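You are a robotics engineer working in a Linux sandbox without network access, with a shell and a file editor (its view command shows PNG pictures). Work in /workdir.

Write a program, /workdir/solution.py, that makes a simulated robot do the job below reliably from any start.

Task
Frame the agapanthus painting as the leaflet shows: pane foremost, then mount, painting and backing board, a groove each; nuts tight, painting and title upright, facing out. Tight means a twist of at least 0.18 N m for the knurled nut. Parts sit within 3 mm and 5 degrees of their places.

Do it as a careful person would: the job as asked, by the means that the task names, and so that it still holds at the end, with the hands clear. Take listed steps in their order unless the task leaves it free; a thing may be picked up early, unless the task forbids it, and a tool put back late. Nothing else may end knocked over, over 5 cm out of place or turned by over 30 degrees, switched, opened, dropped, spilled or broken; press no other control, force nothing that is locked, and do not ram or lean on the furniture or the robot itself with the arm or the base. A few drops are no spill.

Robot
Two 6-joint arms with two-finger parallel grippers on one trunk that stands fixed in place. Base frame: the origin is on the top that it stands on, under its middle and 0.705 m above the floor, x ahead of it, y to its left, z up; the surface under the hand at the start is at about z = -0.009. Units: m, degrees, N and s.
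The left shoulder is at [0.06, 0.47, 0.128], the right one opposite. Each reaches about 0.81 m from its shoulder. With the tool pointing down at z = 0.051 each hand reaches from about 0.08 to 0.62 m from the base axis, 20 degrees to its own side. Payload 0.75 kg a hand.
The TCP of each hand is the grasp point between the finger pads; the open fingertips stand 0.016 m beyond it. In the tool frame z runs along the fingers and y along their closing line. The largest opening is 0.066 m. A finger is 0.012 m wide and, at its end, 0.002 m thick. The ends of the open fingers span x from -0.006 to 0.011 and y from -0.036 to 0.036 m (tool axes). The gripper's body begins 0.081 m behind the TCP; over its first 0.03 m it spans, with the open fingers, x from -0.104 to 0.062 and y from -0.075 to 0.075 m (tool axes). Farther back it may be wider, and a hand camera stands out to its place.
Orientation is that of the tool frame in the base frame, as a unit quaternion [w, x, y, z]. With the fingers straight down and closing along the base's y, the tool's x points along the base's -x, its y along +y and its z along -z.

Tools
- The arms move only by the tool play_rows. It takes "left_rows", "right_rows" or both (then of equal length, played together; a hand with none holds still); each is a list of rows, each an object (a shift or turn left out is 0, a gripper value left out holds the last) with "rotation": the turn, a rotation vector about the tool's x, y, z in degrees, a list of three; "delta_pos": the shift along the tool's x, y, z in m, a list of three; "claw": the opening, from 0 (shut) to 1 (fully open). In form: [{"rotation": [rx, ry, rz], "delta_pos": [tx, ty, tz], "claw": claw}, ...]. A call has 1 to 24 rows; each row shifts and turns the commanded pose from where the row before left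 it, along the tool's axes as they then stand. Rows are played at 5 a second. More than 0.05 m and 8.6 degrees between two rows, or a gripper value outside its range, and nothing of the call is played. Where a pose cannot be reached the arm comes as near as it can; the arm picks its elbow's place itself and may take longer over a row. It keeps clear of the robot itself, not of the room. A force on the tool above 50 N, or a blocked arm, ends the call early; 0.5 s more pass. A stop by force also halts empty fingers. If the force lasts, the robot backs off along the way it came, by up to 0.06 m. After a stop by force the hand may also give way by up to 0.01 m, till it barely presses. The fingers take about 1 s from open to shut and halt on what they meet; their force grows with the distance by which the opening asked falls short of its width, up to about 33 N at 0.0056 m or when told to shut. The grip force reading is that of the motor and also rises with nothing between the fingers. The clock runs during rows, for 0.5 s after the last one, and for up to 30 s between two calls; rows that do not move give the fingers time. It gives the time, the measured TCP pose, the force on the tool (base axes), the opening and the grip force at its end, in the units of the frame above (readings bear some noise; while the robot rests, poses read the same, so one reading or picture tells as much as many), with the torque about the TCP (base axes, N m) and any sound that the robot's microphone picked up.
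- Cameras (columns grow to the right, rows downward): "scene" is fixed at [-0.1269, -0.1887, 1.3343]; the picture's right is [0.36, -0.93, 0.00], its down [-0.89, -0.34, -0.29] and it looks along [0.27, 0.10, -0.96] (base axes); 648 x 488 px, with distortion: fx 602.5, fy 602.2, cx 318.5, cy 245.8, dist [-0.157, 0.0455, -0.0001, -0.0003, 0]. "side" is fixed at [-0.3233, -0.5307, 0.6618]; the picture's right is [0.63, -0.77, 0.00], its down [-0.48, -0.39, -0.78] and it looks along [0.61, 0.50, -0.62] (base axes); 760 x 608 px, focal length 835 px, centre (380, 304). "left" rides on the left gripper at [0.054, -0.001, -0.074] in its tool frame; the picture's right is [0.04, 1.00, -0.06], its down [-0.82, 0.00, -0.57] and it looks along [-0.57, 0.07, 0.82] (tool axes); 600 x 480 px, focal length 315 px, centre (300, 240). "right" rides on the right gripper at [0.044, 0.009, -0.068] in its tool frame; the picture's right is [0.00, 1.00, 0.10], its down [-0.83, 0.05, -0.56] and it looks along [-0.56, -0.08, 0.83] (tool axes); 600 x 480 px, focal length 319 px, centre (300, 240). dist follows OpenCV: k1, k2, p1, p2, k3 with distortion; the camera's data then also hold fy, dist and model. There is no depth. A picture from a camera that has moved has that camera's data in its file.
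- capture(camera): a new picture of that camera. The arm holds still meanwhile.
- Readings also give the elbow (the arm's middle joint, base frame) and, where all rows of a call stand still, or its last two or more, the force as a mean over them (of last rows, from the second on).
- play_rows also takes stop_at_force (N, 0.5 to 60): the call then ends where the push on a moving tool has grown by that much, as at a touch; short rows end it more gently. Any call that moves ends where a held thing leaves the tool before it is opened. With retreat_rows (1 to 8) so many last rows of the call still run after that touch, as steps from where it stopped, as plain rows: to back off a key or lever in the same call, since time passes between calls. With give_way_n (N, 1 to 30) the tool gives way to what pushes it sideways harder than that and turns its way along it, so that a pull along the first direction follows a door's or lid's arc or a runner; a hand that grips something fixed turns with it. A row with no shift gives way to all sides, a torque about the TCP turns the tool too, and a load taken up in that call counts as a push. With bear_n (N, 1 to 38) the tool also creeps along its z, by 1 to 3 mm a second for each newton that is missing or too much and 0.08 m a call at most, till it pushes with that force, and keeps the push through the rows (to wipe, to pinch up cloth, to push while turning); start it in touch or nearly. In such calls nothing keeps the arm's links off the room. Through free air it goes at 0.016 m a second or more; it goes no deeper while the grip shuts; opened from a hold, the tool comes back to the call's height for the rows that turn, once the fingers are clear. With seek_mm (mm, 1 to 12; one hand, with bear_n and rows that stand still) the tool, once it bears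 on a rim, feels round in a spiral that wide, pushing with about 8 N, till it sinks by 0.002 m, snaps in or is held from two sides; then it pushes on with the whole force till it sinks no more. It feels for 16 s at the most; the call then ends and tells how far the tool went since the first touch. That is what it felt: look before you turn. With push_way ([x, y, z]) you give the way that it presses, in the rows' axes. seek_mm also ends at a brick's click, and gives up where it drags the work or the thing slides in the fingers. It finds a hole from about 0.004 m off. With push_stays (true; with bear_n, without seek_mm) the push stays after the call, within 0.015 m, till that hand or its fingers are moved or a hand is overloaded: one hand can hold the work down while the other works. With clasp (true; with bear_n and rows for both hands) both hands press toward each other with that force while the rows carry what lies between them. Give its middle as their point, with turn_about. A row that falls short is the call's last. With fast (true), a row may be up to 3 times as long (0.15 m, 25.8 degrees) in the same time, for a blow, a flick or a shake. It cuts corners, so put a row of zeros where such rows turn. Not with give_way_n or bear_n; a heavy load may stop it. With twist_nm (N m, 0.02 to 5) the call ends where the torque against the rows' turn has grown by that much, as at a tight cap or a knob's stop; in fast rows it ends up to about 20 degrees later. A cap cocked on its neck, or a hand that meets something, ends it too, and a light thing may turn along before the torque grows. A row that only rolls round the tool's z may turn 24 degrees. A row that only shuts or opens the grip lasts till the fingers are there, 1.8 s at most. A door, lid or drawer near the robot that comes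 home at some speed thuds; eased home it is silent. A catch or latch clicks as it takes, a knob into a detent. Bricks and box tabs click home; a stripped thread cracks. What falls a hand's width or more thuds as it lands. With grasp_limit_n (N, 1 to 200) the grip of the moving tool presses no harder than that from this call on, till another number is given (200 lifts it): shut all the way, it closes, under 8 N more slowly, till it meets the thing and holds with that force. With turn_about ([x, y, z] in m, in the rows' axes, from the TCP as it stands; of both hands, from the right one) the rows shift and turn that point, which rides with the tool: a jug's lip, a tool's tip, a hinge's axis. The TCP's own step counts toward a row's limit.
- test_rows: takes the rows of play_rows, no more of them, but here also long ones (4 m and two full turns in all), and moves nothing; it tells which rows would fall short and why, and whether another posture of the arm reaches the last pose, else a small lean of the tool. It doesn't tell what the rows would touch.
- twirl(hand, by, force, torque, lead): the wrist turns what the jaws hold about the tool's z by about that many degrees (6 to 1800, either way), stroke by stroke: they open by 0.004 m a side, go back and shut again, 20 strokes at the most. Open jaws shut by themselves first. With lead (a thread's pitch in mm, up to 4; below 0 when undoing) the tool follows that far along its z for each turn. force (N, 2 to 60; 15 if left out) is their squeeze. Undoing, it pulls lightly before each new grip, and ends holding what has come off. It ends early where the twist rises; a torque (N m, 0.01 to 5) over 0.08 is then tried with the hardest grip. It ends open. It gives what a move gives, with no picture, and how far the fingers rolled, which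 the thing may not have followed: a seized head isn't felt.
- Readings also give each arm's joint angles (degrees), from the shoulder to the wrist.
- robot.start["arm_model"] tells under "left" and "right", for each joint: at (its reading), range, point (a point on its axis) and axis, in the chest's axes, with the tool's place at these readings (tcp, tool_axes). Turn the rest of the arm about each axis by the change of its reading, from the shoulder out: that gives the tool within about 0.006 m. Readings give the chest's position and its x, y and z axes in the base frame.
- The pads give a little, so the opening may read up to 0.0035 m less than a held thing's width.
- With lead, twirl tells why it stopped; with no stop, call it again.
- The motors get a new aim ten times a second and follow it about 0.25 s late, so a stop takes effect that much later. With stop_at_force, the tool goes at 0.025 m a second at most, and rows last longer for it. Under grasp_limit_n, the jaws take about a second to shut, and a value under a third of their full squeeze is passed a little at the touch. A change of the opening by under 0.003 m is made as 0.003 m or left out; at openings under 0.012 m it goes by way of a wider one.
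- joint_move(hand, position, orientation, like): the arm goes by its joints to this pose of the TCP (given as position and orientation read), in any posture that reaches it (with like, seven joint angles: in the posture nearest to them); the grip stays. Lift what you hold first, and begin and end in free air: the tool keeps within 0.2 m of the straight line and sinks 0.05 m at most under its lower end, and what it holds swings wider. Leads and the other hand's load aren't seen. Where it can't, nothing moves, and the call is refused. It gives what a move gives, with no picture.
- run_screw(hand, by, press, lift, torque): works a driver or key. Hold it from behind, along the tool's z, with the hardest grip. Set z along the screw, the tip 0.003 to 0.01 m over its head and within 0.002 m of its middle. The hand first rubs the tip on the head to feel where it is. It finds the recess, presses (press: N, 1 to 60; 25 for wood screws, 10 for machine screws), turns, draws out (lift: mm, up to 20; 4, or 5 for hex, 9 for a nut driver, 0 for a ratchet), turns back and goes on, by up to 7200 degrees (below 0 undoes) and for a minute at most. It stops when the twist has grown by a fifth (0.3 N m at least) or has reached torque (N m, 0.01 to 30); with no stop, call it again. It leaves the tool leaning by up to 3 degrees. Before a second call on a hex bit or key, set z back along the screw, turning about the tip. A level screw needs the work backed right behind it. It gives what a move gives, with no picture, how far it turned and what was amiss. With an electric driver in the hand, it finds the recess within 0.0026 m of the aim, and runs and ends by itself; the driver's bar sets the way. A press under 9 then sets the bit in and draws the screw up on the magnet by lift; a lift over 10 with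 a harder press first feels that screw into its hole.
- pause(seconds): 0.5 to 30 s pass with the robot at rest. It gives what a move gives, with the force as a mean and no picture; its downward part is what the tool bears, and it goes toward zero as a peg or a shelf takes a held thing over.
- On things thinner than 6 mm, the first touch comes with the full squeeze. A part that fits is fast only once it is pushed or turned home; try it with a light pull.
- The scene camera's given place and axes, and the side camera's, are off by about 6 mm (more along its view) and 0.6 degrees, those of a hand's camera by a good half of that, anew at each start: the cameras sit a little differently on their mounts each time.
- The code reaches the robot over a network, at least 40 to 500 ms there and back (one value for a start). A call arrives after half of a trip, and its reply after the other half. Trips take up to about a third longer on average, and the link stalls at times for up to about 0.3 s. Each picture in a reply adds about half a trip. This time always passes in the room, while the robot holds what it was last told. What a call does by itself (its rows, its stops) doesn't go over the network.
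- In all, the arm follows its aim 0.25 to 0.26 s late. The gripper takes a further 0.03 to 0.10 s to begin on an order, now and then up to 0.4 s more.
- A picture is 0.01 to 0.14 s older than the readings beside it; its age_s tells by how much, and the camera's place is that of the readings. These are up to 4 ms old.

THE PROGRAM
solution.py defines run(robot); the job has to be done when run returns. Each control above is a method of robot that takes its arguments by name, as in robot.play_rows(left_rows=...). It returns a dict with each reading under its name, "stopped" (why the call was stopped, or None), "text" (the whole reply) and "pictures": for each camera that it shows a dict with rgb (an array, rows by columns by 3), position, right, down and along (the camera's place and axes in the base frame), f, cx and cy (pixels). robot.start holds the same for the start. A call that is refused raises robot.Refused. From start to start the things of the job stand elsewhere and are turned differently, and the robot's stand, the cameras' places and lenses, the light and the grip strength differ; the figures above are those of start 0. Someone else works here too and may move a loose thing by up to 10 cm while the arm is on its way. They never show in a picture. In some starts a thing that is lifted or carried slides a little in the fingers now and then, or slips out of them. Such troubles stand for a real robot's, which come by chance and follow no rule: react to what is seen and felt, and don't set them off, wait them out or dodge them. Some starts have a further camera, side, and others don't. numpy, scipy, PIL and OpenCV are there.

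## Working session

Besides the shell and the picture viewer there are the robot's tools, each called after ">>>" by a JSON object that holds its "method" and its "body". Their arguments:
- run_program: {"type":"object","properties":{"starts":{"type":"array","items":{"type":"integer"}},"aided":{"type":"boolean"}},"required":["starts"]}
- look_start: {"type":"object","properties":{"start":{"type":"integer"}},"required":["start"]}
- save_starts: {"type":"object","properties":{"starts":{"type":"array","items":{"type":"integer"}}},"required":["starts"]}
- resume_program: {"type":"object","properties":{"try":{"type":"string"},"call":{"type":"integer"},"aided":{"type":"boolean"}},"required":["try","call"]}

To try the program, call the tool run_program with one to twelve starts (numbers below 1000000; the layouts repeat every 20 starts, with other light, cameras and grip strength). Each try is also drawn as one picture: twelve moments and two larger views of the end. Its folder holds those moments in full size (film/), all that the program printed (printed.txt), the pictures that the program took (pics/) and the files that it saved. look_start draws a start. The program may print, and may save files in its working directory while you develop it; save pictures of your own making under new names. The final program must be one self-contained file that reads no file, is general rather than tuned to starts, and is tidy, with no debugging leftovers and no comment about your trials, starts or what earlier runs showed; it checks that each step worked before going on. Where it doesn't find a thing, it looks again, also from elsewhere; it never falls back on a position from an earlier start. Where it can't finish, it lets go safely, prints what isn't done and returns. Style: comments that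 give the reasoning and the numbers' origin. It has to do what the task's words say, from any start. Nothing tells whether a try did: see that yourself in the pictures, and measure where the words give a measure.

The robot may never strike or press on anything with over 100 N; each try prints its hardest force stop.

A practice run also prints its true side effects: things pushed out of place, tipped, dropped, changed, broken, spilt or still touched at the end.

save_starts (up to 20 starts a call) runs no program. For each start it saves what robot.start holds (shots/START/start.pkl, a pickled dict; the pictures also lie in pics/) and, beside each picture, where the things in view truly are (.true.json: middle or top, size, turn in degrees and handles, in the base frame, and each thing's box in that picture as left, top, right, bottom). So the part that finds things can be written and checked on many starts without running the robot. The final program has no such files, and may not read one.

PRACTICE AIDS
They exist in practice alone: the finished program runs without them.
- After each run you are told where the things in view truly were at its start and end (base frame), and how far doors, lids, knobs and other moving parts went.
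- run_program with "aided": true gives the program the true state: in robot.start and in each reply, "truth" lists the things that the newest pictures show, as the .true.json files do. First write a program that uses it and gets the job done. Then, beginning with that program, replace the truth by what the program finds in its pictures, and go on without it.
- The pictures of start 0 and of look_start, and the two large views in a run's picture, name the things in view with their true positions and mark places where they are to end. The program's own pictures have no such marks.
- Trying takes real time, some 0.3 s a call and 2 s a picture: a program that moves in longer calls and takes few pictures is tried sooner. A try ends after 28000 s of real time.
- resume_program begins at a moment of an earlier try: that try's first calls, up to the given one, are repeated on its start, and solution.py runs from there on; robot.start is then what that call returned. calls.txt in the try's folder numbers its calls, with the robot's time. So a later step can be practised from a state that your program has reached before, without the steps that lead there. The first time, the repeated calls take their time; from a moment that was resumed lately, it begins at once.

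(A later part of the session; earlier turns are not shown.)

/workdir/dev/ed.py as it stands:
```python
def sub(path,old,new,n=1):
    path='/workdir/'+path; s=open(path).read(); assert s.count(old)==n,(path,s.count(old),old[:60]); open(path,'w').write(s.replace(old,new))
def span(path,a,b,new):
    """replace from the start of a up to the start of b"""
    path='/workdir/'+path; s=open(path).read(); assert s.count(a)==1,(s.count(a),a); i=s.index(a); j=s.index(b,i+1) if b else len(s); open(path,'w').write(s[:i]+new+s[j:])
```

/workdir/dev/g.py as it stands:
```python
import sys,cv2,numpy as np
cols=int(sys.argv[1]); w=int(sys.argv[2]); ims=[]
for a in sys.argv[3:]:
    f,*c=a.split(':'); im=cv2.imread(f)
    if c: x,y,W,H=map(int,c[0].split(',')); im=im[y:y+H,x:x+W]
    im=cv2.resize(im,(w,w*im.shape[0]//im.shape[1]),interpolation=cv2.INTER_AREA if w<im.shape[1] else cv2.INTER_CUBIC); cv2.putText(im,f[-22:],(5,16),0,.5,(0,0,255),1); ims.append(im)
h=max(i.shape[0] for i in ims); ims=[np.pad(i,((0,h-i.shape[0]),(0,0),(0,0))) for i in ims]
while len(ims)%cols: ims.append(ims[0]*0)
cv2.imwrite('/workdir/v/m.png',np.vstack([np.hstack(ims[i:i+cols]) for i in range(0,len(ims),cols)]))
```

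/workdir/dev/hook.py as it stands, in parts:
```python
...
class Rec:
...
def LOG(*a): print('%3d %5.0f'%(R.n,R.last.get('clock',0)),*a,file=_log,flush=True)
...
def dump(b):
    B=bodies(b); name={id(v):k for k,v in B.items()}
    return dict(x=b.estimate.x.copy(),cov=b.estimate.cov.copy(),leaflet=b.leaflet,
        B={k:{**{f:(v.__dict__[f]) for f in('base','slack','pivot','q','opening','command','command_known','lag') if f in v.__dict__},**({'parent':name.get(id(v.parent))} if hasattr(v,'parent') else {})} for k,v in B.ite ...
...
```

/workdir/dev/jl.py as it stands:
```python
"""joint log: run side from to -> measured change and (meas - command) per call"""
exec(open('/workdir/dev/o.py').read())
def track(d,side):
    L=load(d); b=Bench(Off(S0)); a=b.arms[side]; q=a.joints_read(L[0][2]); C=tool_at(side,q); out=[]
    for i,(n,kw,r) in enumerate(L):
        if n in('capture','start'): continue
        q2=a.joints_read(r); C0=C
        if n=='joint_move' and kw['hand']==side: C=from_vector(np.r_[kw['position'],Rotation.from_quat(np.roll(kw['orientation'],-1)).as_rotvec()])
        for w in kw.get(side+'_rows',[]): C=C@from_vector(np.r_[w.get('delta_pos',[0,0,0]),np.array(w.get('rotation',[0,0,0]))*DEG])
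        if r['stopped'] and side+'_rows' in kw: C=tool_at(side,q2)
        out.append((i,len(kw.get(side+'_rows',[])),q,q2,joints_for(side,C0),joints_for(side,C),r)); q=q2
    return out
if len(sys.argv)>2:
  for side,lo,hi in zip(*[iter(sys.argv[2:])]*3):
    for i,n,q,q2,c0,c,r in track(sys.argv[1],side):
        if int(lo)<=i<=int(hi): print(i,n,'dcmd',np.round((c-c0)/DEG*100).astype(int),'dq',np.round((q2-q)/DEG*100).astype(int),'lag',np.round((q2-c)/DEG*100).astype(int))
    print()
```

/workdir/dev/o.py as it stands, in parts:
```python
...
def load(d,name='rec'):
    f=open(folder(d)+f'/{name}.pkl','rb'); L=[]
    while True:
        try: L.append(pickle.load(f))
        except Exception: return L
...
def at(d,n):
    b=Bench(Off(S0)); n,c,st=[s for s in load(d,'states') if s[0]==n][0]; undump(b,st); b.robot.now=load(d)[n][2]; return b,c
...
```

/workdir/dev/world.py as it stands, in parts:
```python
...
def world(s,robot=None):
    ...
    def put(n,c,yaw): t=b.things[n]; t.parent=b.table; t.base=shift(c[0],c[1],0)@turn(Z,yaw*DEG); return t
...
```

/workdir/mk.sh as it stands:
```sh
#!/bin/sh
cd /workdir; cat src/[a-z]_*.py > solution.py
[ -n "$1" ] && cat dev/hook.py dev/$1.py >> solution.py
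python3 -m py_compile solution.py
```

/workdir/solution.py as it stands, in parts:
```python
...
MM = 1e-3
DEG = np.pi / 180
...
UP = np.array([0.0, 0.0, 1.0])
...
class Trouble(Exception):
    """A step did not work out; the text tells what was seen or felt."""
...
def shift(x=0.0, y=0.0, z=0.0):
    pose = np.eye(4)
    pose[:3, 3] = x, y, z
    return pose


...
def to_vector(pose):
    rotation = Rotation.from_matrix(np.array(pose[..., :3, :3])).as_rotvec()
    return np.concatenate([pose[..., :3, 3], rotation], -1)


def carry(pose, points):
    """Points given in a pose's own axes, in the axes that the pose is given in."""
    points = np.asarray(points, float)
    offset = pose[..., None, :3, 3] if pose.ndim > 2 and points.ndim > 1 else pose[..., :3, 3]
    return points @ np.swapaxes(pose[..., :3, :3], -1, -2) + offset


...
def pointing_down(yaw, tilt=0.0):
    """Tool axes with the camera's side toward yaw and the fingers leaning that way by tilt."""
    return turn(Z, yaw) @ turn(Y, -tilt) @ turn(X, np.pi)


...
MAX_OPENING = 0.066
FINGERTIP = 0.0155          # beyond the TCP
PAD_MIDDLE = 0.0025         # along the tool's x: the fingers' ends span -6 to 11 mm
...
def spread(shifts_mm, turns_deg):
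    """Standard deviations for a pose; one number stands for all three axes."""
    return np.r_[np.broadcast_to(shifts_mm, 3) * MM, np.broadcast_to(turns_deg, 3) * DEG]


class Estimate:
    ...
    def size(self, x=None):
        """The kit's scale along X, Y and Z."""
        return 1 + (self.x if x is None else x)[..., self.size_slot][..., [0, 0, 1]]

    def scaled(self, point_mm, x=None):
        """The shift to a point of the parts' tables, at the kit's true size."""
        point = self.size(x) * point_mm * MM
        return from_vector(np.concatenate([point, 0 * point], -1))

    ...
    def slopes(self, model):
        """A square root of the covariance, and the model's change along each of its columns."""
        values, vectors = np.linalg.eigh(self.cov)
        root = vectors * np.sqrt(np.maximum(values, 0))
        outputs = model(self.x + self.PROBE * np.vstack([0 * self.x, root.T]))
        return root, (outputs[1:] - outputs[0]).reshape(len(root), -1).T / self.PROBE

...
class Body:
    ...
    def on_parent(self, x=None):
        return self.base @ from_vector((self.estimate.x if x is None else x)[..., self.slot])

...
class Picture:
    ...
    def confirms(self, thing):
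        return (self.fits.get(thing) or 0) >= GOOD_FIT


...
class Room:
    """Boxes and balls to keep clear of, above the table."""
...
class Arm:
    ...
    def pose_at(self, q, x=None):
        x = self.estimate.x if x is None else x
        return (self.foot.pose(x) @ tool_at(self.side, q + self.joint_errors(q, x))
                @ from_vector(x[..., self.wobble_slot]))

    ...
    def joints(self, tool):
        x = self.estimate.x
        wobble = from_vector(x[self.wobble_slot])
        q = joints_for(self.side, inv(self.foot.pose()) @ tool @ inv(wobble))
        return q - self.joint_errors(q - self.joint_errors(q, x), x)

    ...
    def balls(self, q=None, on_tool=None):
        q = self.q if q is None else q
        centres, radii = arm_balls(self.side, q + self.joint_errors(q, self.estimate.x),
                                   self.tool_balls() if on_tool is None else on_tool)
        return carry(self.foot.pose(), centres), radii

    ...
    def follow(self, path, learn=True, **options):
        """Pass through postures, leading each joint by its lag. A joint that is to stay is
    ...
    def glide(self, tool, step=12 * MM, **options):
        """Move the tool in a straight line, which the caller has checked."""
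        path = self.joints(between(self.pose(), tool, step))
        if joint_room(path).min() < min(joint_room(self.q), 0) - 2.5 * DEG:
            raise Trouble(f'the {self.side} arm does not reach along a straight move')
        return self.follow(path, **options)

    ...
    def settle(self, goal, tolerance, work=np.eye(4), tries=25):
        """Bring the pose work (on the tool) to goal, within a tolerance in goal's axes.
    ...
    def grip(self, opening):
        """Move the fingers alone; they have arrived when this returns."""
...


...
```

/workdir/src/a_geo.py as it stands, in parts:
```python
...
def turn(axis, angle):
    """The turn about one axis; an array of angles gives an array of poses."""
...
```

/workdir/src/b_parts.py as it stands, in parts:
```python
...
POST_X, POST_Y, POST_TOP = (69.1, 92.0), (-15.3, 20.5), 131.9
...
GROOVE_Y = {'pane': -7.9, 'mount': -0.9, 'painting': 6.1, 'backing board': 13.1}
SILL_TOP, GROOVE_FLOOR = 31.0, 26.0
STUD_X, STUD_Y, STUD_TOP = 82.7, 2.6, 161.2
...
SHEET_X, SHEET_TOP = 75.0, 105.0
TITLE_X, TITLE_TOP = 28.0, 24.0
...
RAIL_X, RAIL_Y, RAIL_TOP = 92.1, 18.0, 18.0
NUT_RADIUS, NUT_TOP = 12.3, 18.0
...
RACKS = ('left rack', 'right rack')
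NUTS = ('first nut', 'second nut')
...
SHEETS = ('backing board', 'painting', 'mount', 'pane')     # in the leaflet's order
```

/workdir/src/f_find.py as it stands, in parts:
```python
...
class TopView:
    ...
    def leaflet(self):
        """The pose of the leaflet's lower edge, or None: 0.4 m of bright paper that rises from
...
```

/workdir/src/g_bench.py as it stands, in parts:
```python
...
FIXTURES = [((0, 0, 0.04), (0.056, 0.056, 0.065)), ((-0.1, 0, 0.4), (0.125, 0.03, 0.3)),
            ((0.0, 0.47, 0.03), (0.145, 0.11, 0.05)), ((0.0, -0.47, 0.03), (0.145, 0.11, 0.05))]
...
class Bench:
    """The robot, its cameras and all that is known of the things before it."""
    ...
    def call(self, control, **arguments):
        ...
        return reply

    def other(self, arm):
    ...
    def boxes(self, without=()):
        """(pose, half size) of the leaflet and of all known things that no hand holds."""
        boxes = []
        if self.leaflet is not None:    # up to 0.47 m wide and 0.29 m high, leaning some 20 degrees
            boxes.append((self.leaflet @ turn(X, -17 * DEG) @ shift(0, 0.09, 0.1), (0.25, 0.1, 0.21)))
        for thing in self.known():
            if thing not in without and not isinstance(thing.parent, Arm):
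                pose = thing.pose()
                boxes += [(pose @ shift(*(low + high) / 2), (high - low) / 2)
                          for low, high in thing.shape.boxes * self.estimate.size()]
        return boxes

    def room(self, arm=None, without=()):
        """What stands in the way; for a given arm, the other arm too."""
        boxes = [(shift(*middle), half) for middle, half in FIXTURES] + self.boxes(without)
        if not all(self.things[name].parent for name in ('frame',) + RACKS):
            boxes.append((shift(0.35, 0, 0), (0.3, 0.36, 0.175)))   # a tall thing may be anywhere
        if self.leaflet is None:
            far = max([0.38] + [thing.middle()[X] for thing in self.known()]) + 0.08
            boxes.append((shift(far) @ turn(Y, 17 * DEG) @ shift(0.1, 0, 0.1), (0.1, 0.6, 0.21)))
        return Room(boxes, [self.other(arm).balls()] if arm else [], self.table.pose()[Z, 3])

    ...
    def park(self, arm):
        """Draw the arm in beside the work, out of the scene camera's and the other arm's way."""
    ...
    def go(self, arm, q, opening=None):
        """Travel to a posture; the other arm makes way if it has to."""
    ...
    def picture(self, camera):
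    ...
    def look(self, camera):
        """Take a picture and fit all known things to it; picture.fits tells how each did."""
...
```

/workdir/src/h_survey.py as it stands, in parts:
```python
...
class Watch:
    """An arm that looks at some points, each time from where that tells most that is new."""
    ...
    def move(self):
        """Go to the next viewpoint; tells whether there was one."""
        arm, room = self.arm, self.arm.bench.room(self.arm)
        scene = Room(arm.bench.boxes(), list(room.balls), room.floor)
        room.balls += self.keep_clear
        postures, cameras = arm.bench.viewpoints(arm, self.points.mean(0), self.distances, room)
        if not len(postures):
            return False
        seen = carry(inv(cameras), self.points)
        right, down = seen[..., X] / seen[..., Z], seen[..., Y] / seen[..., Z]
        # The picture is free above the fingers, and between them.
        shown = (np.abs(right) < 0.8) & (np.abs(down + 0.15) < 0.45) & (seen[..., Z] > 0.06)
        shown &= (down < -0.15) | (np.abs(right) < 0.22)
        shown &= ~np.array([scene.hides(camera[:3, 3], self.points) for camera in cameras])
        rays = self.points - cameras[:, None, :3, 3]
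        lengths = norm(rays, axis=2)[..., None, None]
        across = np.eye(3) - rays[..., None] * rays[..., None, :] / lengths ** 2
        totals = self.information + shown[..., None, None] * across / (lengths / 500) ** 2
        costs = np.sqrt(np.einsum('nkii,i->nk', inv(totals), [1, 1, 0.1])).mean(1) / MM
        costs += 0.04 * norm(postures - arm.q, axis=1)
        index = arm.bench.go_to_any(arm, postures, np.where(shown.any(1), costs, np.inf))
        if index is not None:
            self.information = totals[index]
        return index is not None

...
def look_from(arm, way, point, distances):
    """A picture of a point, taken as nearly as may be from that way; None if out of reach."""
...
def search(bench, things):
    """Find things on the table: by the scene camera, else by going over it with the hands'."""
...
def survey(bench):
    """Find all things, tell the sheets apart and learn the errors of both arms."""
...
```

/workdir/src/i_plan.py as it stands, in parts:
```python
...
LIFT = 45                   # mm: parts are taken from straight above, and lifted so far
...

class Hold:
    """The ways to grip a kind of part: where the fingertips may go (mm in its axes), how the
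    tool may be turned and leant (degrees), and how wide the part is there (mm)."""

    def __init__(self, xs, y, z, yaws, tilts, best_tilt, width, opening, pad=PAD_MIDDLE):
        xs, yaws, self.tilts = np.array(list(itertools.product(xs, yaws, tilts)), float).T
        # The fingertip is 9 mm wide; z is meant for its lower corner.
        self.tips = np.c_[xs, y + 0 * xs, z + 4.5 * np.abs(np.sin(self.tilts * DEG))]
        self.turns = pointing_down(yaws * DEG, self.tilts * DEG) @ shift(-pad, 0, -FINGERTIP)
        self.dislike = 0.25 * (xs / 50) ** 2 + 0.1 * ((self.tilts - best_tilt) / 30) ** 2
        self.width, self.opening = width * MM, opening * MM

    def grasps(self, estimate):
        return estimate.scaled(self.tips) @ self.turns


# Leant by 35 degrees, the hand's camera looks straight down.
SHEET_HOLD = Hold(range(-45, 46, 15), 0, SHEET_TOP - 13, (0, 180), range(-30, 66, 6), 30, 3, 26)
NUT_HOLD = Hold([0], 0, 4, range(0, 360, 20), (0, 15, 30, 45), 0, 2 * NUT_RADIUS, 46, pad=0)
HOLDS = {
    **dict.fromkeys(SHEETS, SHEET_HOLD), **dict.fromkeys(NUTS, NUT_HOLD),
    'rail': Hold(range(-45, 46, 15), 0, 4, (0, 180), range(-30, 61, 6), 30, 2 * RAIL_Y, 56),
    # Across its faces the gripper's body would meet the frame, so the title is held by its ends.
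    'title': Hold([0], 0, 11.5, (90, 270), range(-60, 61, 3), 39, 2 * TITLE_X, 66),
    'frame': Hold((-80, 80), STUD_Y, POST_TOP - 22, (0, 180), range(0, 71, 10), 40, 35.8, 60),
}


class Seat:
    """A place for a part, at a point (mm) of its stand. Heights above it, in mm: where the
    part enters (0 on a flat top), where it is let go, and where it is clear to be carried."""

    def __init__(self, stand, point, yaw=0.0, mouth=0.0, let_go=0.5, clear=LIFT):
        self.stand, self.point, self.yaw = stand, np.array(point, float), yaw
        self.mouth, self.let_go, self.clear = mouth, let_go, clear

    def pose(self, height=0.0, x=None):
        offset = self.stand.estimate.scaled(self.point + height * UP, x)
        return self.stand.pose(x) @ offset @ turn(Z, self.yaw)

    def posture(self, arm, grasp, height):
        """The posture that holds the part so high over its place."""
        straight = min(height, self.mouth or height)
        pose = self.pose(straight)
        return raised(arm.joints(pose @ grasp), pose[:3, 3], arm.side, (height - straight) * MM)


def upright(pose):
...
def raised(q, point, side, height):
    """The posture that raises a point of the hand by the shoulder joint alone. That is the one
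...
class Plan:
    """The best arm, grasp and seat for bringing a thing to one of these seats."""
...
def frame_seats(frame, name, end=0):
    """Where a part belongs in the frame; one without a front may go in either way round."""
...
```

>>> {"method": "run_program", "body": {"starts": [29], "aided": true}}

```text
start 29: the program ran to its end; ended at 45 s after 49 calls; force stops 0; side effects: none; picture: runs/012_start29/film.png
truly, at the start (base frame, m): standing frame middle [0.351, 0.026, 0.079], turned -96.0 degrees; acrylic pane middle [0.303, 0.276, 0.055], turned -87.0 degrees; blue window mount middle [0.329, -0.207, 0.055], turned -87.0 degrees; agapanthus painting middle [0.393, 0.28, 0.055], turned -87.0 degrees; backing board middle [0.416, -0.203, 0.055], turned -87.0 degrees; top rail middle [0.216, 0.055, 0.005], turned 53.0 degrees; title plate middle [0.257, -0.21, 0.012], turned -87.0 degrees; knurled nut middle [0.451, 0.284, 0.005], turned 162.0 degrees; knurled nut middle [0.193, -0.282, 0.005], turned -141.0 degrees; framing leaflet middle [0.622, 0.104, 0.132], turned -91.0 degrees
truly, at the end (base frame, m): standing frame middle [0.351, 0.026, 0.079], turned -96.0 degrees; acrylic pane middle [0.303, 0.276, 0.055], turned -87.0 degrees; blue window mount middle [0.329, -0.207, 0.055], turned -87.0 degrees; agapanthus painting middle [0.393, 0.28, 0.055], turned -87.0 degrees; backing board middle [0.416, -0.203, 0.055], turned -87.0 degrees; top rail middle [0.216, 0.055, 0.005], turned 53.0 degrees; title plate middle [0.257, -0.21, 0.012], turned -87.0 degrees; knurled nut middle [0.451, 0.284, 0.005], turned 162.0 degrees; knurled nut middle [0.193, -0.282, 0.005], turned -141.0 degrees; framing leaflet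 middle [0.622, 0.104, 0.132], turned -91.0 degrees
clock: 44.5
left_position: [0.2905, 0.0068, 0.2304]
left_orientation: [-0.004, 0.001, 1.0, 0.006]
left_ft_force: [-4.2, 9.3, -5.7]
left_moment: [-0.12, -0.15, 0.02]
left_gripper_width: 0.066
left_grip
```

```bash
cd /workdir && sed 's/-\?0\.0\b/0/g; s/,//g' runs/012_start29/log.txt | cut -c5-
```

```text
    7 [0 0 0 0 0 0] dq [  2  17 -31  -6  19  -3] lag [ 17  29  90 -26 -12   1]
    8 [0 -3.5 0 0 0 0] dq [  -7 -148  -27    9   13   -3] lag [ 11 230  63 -17   1  -2]
    8 [0 3.5 0 0 0 0] dq [ -2 159 -21  -1  15  -4] lag [  9  39  41 -18  16  -6]
    9 [0 -3.5 0 0 0 0] dq [   2 -143    6    5  -10   -3] lag [ 11 246  47 -12   6  -9]
   10 [0 3.5 0 0 0 0] dq [  0 137 -16   0  22   1] lag [ 11  33  32 -13  28  -8]
   11 [0 -3.5 0 0 0 0] dq [  -2 -117    4   14    2    1] lag [ 10 266  36   2  30  -6]
   12 [0 3.5 0 0 0 0] dq [ -8 124  -6 -17  -9  -1] lag [  1  40  30 -16  21  -7]
   13 [0 0.1 0 0 0 0] dq [ 3  9 -1  0 -4 -1] lag [  4  38  28 -16  17  -7]
   14 [0 0.1 0 0 0 0] dq [  0   0  -1  -1 -11  -1] lag [  4  29  27 -17   7  -9]
   14 [0 0.1 0 0 0 0] dq [ -1  -2   7  -1 -13  -7] lag [  3  16  34 -18  -6 -16]
   15 [0 0.1 0 0 0 0] dq [  2   3  19   1 -17  -9] lag [  5   9  53 -18 -23 -25]
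   16 [0.1 0 0 0 0 0] dq [-3 42 -2 22 31 11] lag [ -8  52  51   4   8 -14]
   17 [0.1 0 0 0 0 0] dq [ 1  0 -1 -1  0  5] lag [-17  52  51   3   9  -9]
   18 [0.1 0 0 0 0 0] dq [ 0  0  0 -1 -1 11] lag [-27  51  51   2   8   1]
   18 [0.1 0 0 0 0 0] dq [ 6 -2 -1 -1  0  4] lag [-31  50  50   1   7   5]
   19 [0.1 0 0 0 0 0] dq [12 -2  2 -5  6  1] lag [-28  48  52  -4  13   6]
   20 [0.1 0 0 0 0 0] dq [ 5  2  0  4 -4  3] lag [-33  50  52   0  10   8]
   21 [-0.1 0 0 0 0 0] dq [0 0 0 0 0 0] lag [-23  50  52   0  10   8]
   22 [-0.1 0 0 0 0 0] dq [0 0 0 0 0 0] lag [-13  50  52   0  10   8]
   22 [-0.1 0 0 0 0 0] dq [ -1   1   0  11   2 -17] lag [-4 51 52 11 11 -9]
   23 [-0.1 0 0 0 0 0] dq [-2 -1  1 -5 -2 -8] lag [  3  50  53   7   9 -16]
   24 [-0.1 0 0 0 0 0] dq [ -4  -1  -2   3 -12   9] lag [10 49 50 10 -3 -8]
   25 [-0.1 0 0 0 0 0] dq [-6  2 -2  1  0 -3] lag [ 13  51  48  11  -3 -11]
   26 [0 0 0.25 0 0 0] dq [-7  1  5 -8 22  4] lag [ 6 51 29  3 19 -7]
   27 [0 0 0.25 0 0 0] dq [ 1  0 -1 -5 11  2] lag [ 7 52  3 -3 30 -5]
   27 [0 0 0.25 0 0 0] dq [ -2  -2  25   1 -22 -11] lag [  6  50   2  -2   8 -16]
   28 [0 0 0.25 0 0 0] dq [  2   2  34 -24  10  -3] lag [  7  52  11 -26  18 -19]
   29 [0 0 0.25 0 0 0] dq [ 0 -3  6  5 -3 -1] lag [  7  49  -8 -21  15 -20]
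   30 [0 0 0.25 0 0 0] dq [-1  9 13 17  3 -2] lag [  6  58 -20  -4  18 -23]
   31 [0 0 -0.25 0 0 0] dq [-2  6 -2  6 31  4] lag [  4  64   3   2  48 -19]
   32 [0 0 -0.25 0 0 0] dq [  2  -7  55  -5 -66   9] lag [  6  57  83  -3 -18  -9]
   32 [0 0 -0.25 0 0 0] dq [  1   2 -36   0  26  13] lag [ 6 59 72 -3  8  4]
   33 [0 0 -0.25 0 0 0] dq [ -2  -1 -24   2   0  -5] lag [ 4 58 73  0  8 -2]
   34 [0 0 -0.25 0 0 0] dq [  2   2 -13   1   1   4] lag [ 6 60 85  1  9  2]
   35 [0 0 -0.25 0 0 0] dq [  1   2 -32  -4   3  -3] lag [ 8 62 78 -3 12 -1]
   36 [0 0 0 0 0.15 0] dq [0 0 0 0 0 0] lag [ 8 62 78 -3 -3 -1]
   36 [0 0 0 0 0.15 0] dq [0 0 0 0 0 0] lag [  8  62  78  -3 -18  -1]
   37 [0 0 0 0 0.15 0] dq [0 0 0 0 0 0] lag [  8  62  78  -3 -33  -1]
   38 [0 0 0 0 0.15 0] dq [ -3  -3   2 -35  28   1] lag [  5  58  80 -38 -20   0]
   39 [0 0 0 0 0.15 0] dq [ 0  2 -3  0  4  0] lag [  5  60  77 -37 -31   0]
   40 [0 0 0 0 0.15 0] dq [  2  -1   3   4  25 -18] lag [  7  59  80 -34 -22 -18]
   40 [0 0 0 0 -0.15 0] dq [-1  3 -9  2 23  8] lag [  6  62  71 -32  16 -10]
   41 [0 0 0 0 -0.15 0] dq [ -1   2 -41   2   8  22] lag [  5  64  30 -30  40  12]
   42 [0 0 0 0 -0.15 0] dq [  0  -3  -3  -4 -34  -5] lag [  5  61  27 -34  20   7]
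   43 [0 0 0 0 -0.15 0] dq [ 0  3 -7  0  2  1] lag [  5  64  20 -34  38   8]
   44 [0 0 0 0 -0.15 0] dq [0 0 0 0 0 0] lag [  5  64  20 -34  53   8]
   44 [0 0 0 0 -0.15 0] dq [  2   6 -19   2 -21   6] lag [  7  70   2 -32  46  14]
```

```bash
cd /workdir
python3 - <<'E'
import sys; sys.path.insert(0,'dev')
from ed import *
sub('src/b_parts.py',"31.0, 26.0","31.0, 32.3")
sub('src/g_bench.py','''        """(pose, half size) of the leaflet and of all known things that no hand holds."""''','''        """(pose, half size) of the leaflet and of all known things."""''')
sub('src/g_bench.py',"if thing not in without and not isinstance(thing.parent, Arm):","if thing not in without:")
sub('src/g_bench.py','''        boxes = [(shift(*middle), half) for middle, half in FIXTURES] + self.boxes(without)
''','''        boxes = [(shift(*middle), half) for middle, half in FIXTURES]
        boxes += self.boxes([*without, arm and arm.load()])
''')
sub('src/h_survey.py',"scene = Room(arm.bench.boxes(), list(room.balls), room.floor)","scene = Room(arm.bench.boxes([arm.bench.other(arm).load()]), list(room.balls), room.floor)")
E
cat > src/j_handle.py <<'E'


# ------------------------------------------------------------------------------- handling

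HOVER = 3.0                 # mm over the mouth, while aiming
IN_GRIP = spread(1.2, 2)    # how a part may shift when the fingers shut, or slide later


class Transfer:
    """Carries out a plan: takes the thing, brings it over its seat and puts it in."""

    def __init__(self, plan):
        self.arm, self.thing, self.seat = plan.arm, plan.thing, plan.seat
        self.hold, self.grasp, self.bench = plan.hold, plan.grasp, plan.arm.bench
        self.ends = np.outer((-1, 1), (self.hold.reach, 0, 0)) * MM     # they meet the mouth first
        self.watch = None

    def grasping(self, height):
        """The tool's pose so high over the grasp. A leaning plate is gripped upright."""
        pose, tip = self.thing.pose(), carry(self.grasp, FINGERTIP * UP)
        lean = carry(pose, tip) - carry(upright(pose), tip)
        return shift(*lean + height * MM * UP) @ upright(pose) @ self.grasp

    def check_grip(self):
        """The pads give a little, so the opening reads less than the thing's width."""
        width = self.hold.width * self.bench.estimate.size()[X]
        if not max(width - 5 * MM, MM) < self.arm.opening < width + 2.5 * MM:
            raise Trouble(f'the fingers stand {self.arm.opening / MM:.1f} mm apart, '
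                          f'which is not the width of the {self.thing.name}')

    def take(self):
        arm, thing, bench = self.arm, self.thing, self.bench
        bench.go(arm, arm.joints(self.grasping(LIFT)), self.hold.opening)
        if not bench.look(arm.side).confirms(thing):
            LOG('UNCONFIRMED')
        arm.glide(self.grasping(22))
        arm.settle(self.grasping(22), spread(1.5, 1.5))
        if not bench.look(arm.side).confirms(thing):
            raise Trouble(f'the {thing.name} is not where it was')
        arm.glide(self.grasping(1.5), 6 * MM)
        arm.settle(self.grasping(0), spread(1, 1))
        arm.grip(0)
        LOG('gripped', arm.opening, R.last[arm.side + '_grip_force'])
        self.check_grip()
        thing.put(arm, IN_GRIP, pivot=carry(self.grasp, FINGERTIP * UP))
        arm.glide(shift(z=LIFT * MM) @ arm.pose(), 6 * MM, learn=False)

    def posture(self, height):
        return self.seat.posture(self.arm, inv(self.thing.on_parent()), height)

    def offsets(self, x=None):
        """Where the part's two ends are, from where they enter the mouth."""
        relative = inv(self.seat.pose(self.seat.mouth, x)) @ self.thing.pose(x)
        return carry(relative, self.ends) - self.ends

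    def doubt(self):
        return norm(self.bench.estimate.slopes(lambda x: self.offsets(x)[..., :2])[1], axis=1).max()

    def measure(self):
        """Look with both hands' cameras until the part's place against its seat is sure."""
        for _ in range(4):
            pictures = self.watch.look(), self.bench.look(self.arm.side)
            LOG('   ends', (self.offsets() / MM).ravel(), 'doubt %.2f' % (self.doubt() / MM), 'inhand', to_vector(self.grasp @ self.thing.on_parent()) / spread(1, 1))
            if self.doubt() < 0.5 * MM and all(any(picture.confirms(thing) for picture in pictures)
                                               for thing in (self.thing, self.seat.stand)):
                return
            self.watch.move()
        raise Trouble(f'the {self.thing.name} cannot be made out over its place')

    def hover(self, height, slack=1.0):
        in_hand = self.thing.on_parent()
        goal = self.arm.pose_at(self.posture(self.seat.mouth + height)) @ in_hand
        return self.arm.settle(goal, slack * self.hold.tolerance, in_hand)

    def nod(self, height):
        """Move up or down by the shoulder alone, to so many mm over the mouth."""
        rise = height * MM - self.offsets()[:, Z].mean()
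        rises = np.linspace(0, rise, 2 + int(abs(rise) / (8 * MM)))[1:]
        self.arm.follow(raised(self.arm.q, self.thing.pose()[:3, 3], self.arm.side, rises), False)
        LOG('   nod', height, (self.offsets() / MM).ravel())
        return self.offsets()[:, Z].mean() / MM

    def bring(self):
        arm, seat, bench = self.arm, self.seat, self.bench
        bench.go(arm, self.posture(seat.clear))
        self.check_grip()
        swept = [arm.balls(self.posture(height)) for height in np.linspace(0, seat.clear, 6)]
        self.watch = Watch(bench.other(arm), carry(seat.pose(seat.mouth + 7), self.ends),
                           keep_clear=swept)
        self.watch.move()
        self.measure()
        self.nod(10)
        self.hover(9, 2.5)

    def enter(self):
        """Dip into the mouth. The joints stray by about half a millimetre on the way, so the part
        may come down on the rim instead; the soft arm then stays high, pressing a few newtons."""
        for attempt in range(12):
            if attempt % 3 == 2:
                self.watch.move()
            self.hover(HOVER, 1.5)
            self.measure()
            self.hover(HOVER)
            depth = self.nod(-5)
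            if -3 < depth < -1:
                depth = self.nod(-7)
            if depth < -3:
                self.nod(-9)
                self.measure()
                if self.offsets()[:, Z].max() < -3 * MM and np.abs(self.offsets()[:, :2]).max() < 3 * MM:
                    return
            self.nod(HOVER + 1)
        raise Trouble(f'the {self.thing.name} does not go in')

    def lower(self):
        arm, thing, seat = self.arm, self.thing, self.seat
        stopped = arm.glide(seat.pose(seat.let_go) @ inv(thing.on_parent()), 6 * MM, learn=False)
        LOG('   low', (self.offsets() / MM).ravel())
        if stopped:
            raise Trouble(stopped)
        self.measure()

    def release(self):
        arm, thing, seat = self.arm, self.thing, self.seat
        arm.grip(min(self.hold.width + 14 * MM, MAX_OPENING))
        thing.put(seat.stand, spread((0.6, 0.4, 3), 0.4), lambda x: seat.pose(0, x))
        arm.glide(shift(z=LIFT * MM) @ arm.pose(), 8 * MM, learn=False)
        self.watch.look(), self.bench.look(arm.side)
        LOG('   seated', to_vector(inv(seat.pose()) @ thing.pose()) / spread(1, 1))
E
python3 - <<'E'
import sys; sys.path.insert(0,'/workdir/dev')
from ed import *
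span('src/i_plan.py','class Hold','class Seat','''class Hold:
    """The ways to grip a kind of part, in mm and degrees: where the fingertips may go (in its
    axes), how the tool may be turned and leant, how wide the part is there, how far its ends
    reach from its middle, and how exactly it has to be aimed."""

    def __init__(self, xs, y, z, yaws, tilts, best_tilt, width, opening, reach=0,
                 tolerance=spread((0.45, 0.55, 1.2), (1.5, 0.6, 0.3)), pad=PAD_MIDDLE):
        xs, yaws, self.tilts = np.array(list(itertools.product(xs, yaws, tilts)), float).T
        # The fingertip is 9 mm wide; z is meant for its lower corner.
        self.tips = np.c_[xs, y + 0 * xs, z + 4.5 * np.abs(np.sin(self.tilts * DEG))]
        self.turns = pointing_down(yaws * DEG, self.tilts * DEG) @ shift(-pad, 0, -FINGERTIP)
        self.dislike = 0.25 * (xs / 50) ** 2 + 0.1 * ((self.tilts - best_tilt) / 30) ** 2
        self.width, self.opening = width * MM, opening * MM
        self.reach, self.tolerance = reach, tolerance

    def grasps(self, estimate):
        return estimate.scaled(self.tips) @ self.turns


# Leant by 35 degrees, the hand's camera looks straight down.
SHEET_HOLD = Hold(range(-45, 46, 15), 0, SHEET_TOP - 13, (0, 180), range(-30, 66, 6), 30,
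                  width=3, opening=26, reach=SHEET_X)
NUT_HOLD = Hold([0], 0, 4, range(0, 360, 20), (0, 15, 30, 45), 0, width=2 * NUT_RADIUS, opening=46,
                tolerance=spread((0.5, 0.5, 1.2), (1, 1, 20)), pad=0)
HOLDS = {
    **dict.fromkeys(SHEETS, SHEET_HOLD), **dict.fromkeys(NUTS, NUT_HOLD),
    'rail': Hold(range(-45, 46, 15), 0, 4, (0, 180), range(-30, 61, 6), 30,
                 width=2 * RAIL_Y, opening=56, reach=STUD_X),
    # Across its faces the gripper's body would meet the frame, so the title is held by its ends.
    'title': Hold([0], 0, 11.5, (90, 270), range(-60, 61, 3), 39, width=2 * TITLE_X, opening=66,
                  reach=TITLE_X, tolerance=spread((0.5, 0.4, 1.2), (2, 1, 0.5))),
    'frame': Hold((-80, 80), STUD_Y, POST_TOP - 22, (0, 180), range(0, 71, 10), 40,
                  width=POST_Y[1] - POST_Y[0], opening=60),
}


''')
E
cat > dev/t_job.py <<'E'

def run(robot):
    global R
    R=Rec(robot); b=Bench(R)
    try:
        survey(b)
        for n in SHEETS+('rail',):
            LOG('=====',n); pickle.dump(dump(b),open('ck%d.pkl'%R.n,'wb'))
            t=Transfer(Plan(b,b.things[n],frame_seats(b.frame,n))); t.take(); t.bring(); t.enter(); t.lower(); t.release()
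        b.call('pause',seconds=.5); pickle.dump(dump(b),open('ck%d.pkl'%R.n,'wb'))
    except Trouble as e: print(e)
E
cat > dev/lg.sh <<'E'
#!/bin/sh
# lg.sh RUN FROM TO [exclude]
awk -v a=$2 -v b=$3 '$1>=a && $1<=b' /workdir/runs/$1/log.txt | grep -Ev "${4:-travel}" | sed 's/  */ /g; s/\[ /[/g; s/ calls [0-9.]*s//; s/-> True//; s/-0\. /0 /g; s/\. / /g' | cut -c1-170
E
chmod +x dev/lg.sh; ./mk.sh t_job
```

```text
(no output)
```

>>> {"method": "run_program", "body": {"starts": [29,32,34], "aided": true}}

```text
start 29: the program ran to its end; ended at 522 s after 265 calls; force stops 0; side effects: frame mount went on too early; picture: runs/013_start29/film.png
truly, at the start (base frame, m): standing frame middle [0.351, 0.026, 0.079], turned -96.0 degrees; acrylic pane middle [0.303, 0.276, 0.055], turned -87.0 degrees; blue window mount middle [0.329, -0.207, 0.055], turned -87.0 degrees; agapanthus painting middle [0.393, 0.28, 0.055], turned -87.0 degrees; backing board middle [0.416, -0.203, 0.055], turned -87.0 degrees; top rail middle [0.216, 0.055, 0.005], turned 53.0 degrees; title plate middle [0.257, -0.21, 0.012], turned -87.0 degrees; knurled nut middle [0.451, 0.284, 0.005], turned 162.0 degrees; knurled nut middle [0.193, -0.282, 0.005], turned -141.0 degrees; framing leaflet middle [0.622, 0.104, 0.132], turned -91.0 degrees
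truly, at the end (base frame, m): standing frame middle [0.351, 0.026, 0.079], turned -96.0 degrees; acrylic pane middle [0.343, 0.027, 0.083], turned -96.0 degrees; blue window mount middle [0.351, 0.026, 0.083], turned -96.0 degrees; agapanthus painting middle [0.358, 0.025, 0.083], turned -95.0 degrees; backing board middle [0.364, 0.025, 0.083], turned -96.0 degrees; top rail middle [0.355, 0.026, 0.141], turned 85.0 degrees; title plate middle [0.257, -0.21, 0.012], turned -87.0 degrees; knurled nut middle [0.451, 0.284, 0.005], turned 162.0 degrees; knurled nut middle [0.193, -0.282, 0.005], turned -141.0 degrees; framing leaflet middle [0.622, 0.104, 0.132], turned -91.0 degrees

start 32: the program ran to its end; ended at 508 s after 246 calls; force stops 0; side effects: frame rail is still touched; frame mount went on too early; picture: runs/013_start32/film.png
truly, at the start (base frame, m): standing frame middle [0.342, 0.033, 0.065], turned -92.0 degrees; acrylic pane middle [0.248, 0.237, 0.044], turned -96.0 degrees; blue window mount middle [0.206, -0.18, 0.044], turned -96.0 degrees; agapanthus painting middle [0.332, 0.228, 0.044], turned -96.0 degrees; backing board middle [0.291, -0.189, 0.044], turned -96.0 degrees; top rail middle [0.099, 0.155, 0.0], turned 69.0 degrees; title plate middle [0.148, -0.175, 0.007], turned -96.0 degrees; knurled nut middle [0.145, -0.046, 0.0], turned -85.0 degrees; knurled nut middle [0.216, 0.08, 0.0], turned -100.0 degrees; framing leaflet middle [0.507, -0.097, 0.105], turned -86.0 degrees
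truly, at the end (base frame, m): standing frame middle [0.342, 0.033, 0.065], turned -92.0 degrees; acrylic pane middle [0.335, 0.034, 0.069], turned -92.0 degrees; blue window mount middle [0.341, 0.033, 0.069], turned -92.0 degrees; agapanthus painting middle [0.348, 0.033, 0.069], turned -92.0 degrees; backing board middle [0.355, 0.033, 0.069], turned -92.0 degrees; top rail middle [0.344, 0.032, 0.15], turned 88.0 degrees; title plate middle [0.148, -0.175, 0.007], turned -96.0 degrees; knurled nut middle [0.145, -0.046, 0.0], turned -85.0 degrees; knurled nut middle [0.216, 0.08, 0.0], turned -100.0 degrees; framing leaflet middle [0.507, -0.097, 0.105], turned -86.0 degrees
the rail cannot be made out over its place

start 34: the program ran to its end; ended at 362 s after 164 calls; force stops 0; side effects: none; picture: runs/013_start34/film.png
truly, at the start (base frame, m): standing frame middle [0.276, 0.073, 0.069], turned -89.0 degrees; acrylic pane middle [0.226, 0.274, 0.048], turned -88.0 degrees; blue window mount middle [0.242, -0.155, 0.048], turned -88.0 degrees; agapanthus painting middle [0.314, 0.277, 0.048], turned -88.0 degrees; backing board middle [0.325, -0.152, 0.048], turned -88.0 degrees; top rail middle [0.113, 0.247, 0.005], turned 115.0 degrees; title plate middle [0.181, -0.157, 0.011], turned -88.0 degrees; knurled nut middle [0.183, -0.057, 0.005], turned -166.0 degrees; knurled nut middle [0.371, -0.087, 0.005], turned -15.0 degrees; framing leaflet middle [0.547, 0.074, 0.126], turned -90.0 degrees
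truly, at the end (base frame, m): standing frame middle [0.276, 0.073, 0.069], turned -89.0 degrees; acrylic pane middle [0.226, 0.274, 0.048], turned -88.0 degrees; blue window mount middle [0.274, 0.071, 0.13], turned -91.0 degrees; agapanthus painting middle [0.282, 0.073, 0.073], turned -89.0 degrees; backing board middle [0.288, 0.073, 0.073], turned -89.0 degrees; top rail middle [0.113, 0.247, 0.005], turned 115.0 degrees; title plate middle [0.181, -0.157, 0.011], turned -88.0 degrees; knurled nut middle [0.183, -0.057, 0.005], turned -166.0 degrees; knurled nut middle [0.371, -0.087, 0.005], turned -15.0 degrees; framing leaflet middle [0.547, 0.074, 0.126], turned -90.0 degrees
the right arm was stopped while aiming: stopped in row 6 (right hand): the held thing left the tool; the commanded pose is now the measured one
```

```bash
cd /workdir && cat > dev/t_leaf.py <<'E'

def run(robot):
    global R
    R=Rec(robot); b=Bench(R); things=b.things
    search(b, [things[name] for name in ('frame',) + RACKS + ('holder', 'rail') + NUTS])
    for side,x in (('left',-.14),('left',-.05),('right',.05),('right',.14)):
        a=b.arms[side]; b.park(b.other(a)); T=b.leaflet@turn(X,-20*DEG)
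        look_from(a,-T[:3,1]+.3*UP,carry(T,[x,0,.19]),(.13,.2))
E
./mk.sh t_leaf
```

```text
(no output)
```

>>> {"method": "run_program", "body": {"starts": [29], "aided": true}}

```text
start 29: the program ran to its end; ended at 46 s after 16 calls; force stops 0; side effects: none; picture: runs/014_start29/film.png
truly, at the start (base frame, m): standing frame middle [0.351, 0.026, 0.079], turned -96.0 degrees; acrylic pane middle [0.303, 0.276, 0.055], turned -87.0 degrees; blue window mount middle [0.329, -0.207, 0.055], turned -87.0 degrees; agapanthus painting middle [0.393, 0.28, 0.055], turned -87.0 degrees; backing board middle [0.416, -0.203, 0.055], turned -87.0 degrees; top rail middle [0.216, 0.055, 0.005], turned 53.0 degrees; title plate middle [0.257, -0.21, 0.012], turned -87.0 degrees; knurled nut middle [0.451, 0.284, 0.005], turned 162.0 degrees; knurled nut middle [0.193, -0.282, 0.005], turned -141.0 degrees; framing leaflet middle [0.622, 0.104, 0.132], turned -91.0 degrees
truly, at the end (base frame, m): standing frame middle [0.351, 0.026, 0.079], turned -96.0 degrees; acrylic pane middle [0.303, 0.276, 0.055], turned -87.0 degrees; blue window mount middle [0.329, -0.207, 0.055], turned -87.0 degrees; agapanthus painting middle [0.393, 0.28, 0.055], turned -87.0 degrees; backing board middle [0.416, -0.203, 0.055], turned -87.0 degrees; top rail middle [0.216, 0.055, 0.005], turned 53.0 degrees; title plate middle [0.257, -0.21, 0.012], turned -87.0 degrees; knurled nut middle [0.451, 0.284, 0.005], turned 162.0 degrees; knurled nut middle [0.193, -0.282, 0.005], turned -141.0 degrees; framing leaflet middle [0.622, 0.104, 0.132], turned -91.0 degrees
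```

```bash
cd /workdir && ls runs/014_start29/*.jpg; python3 dev/g.py 2 1000 $(ls runs/014_start29/*.jpg | tail -n +2 | sed 's/$/:100,50,1000,750/')
```

```text
runs/014_start29/o006.jpg
runs/014_start29/o009.jpg
runs/014_start29/o011.jpg
runs/014_start29/o016.jpg
```

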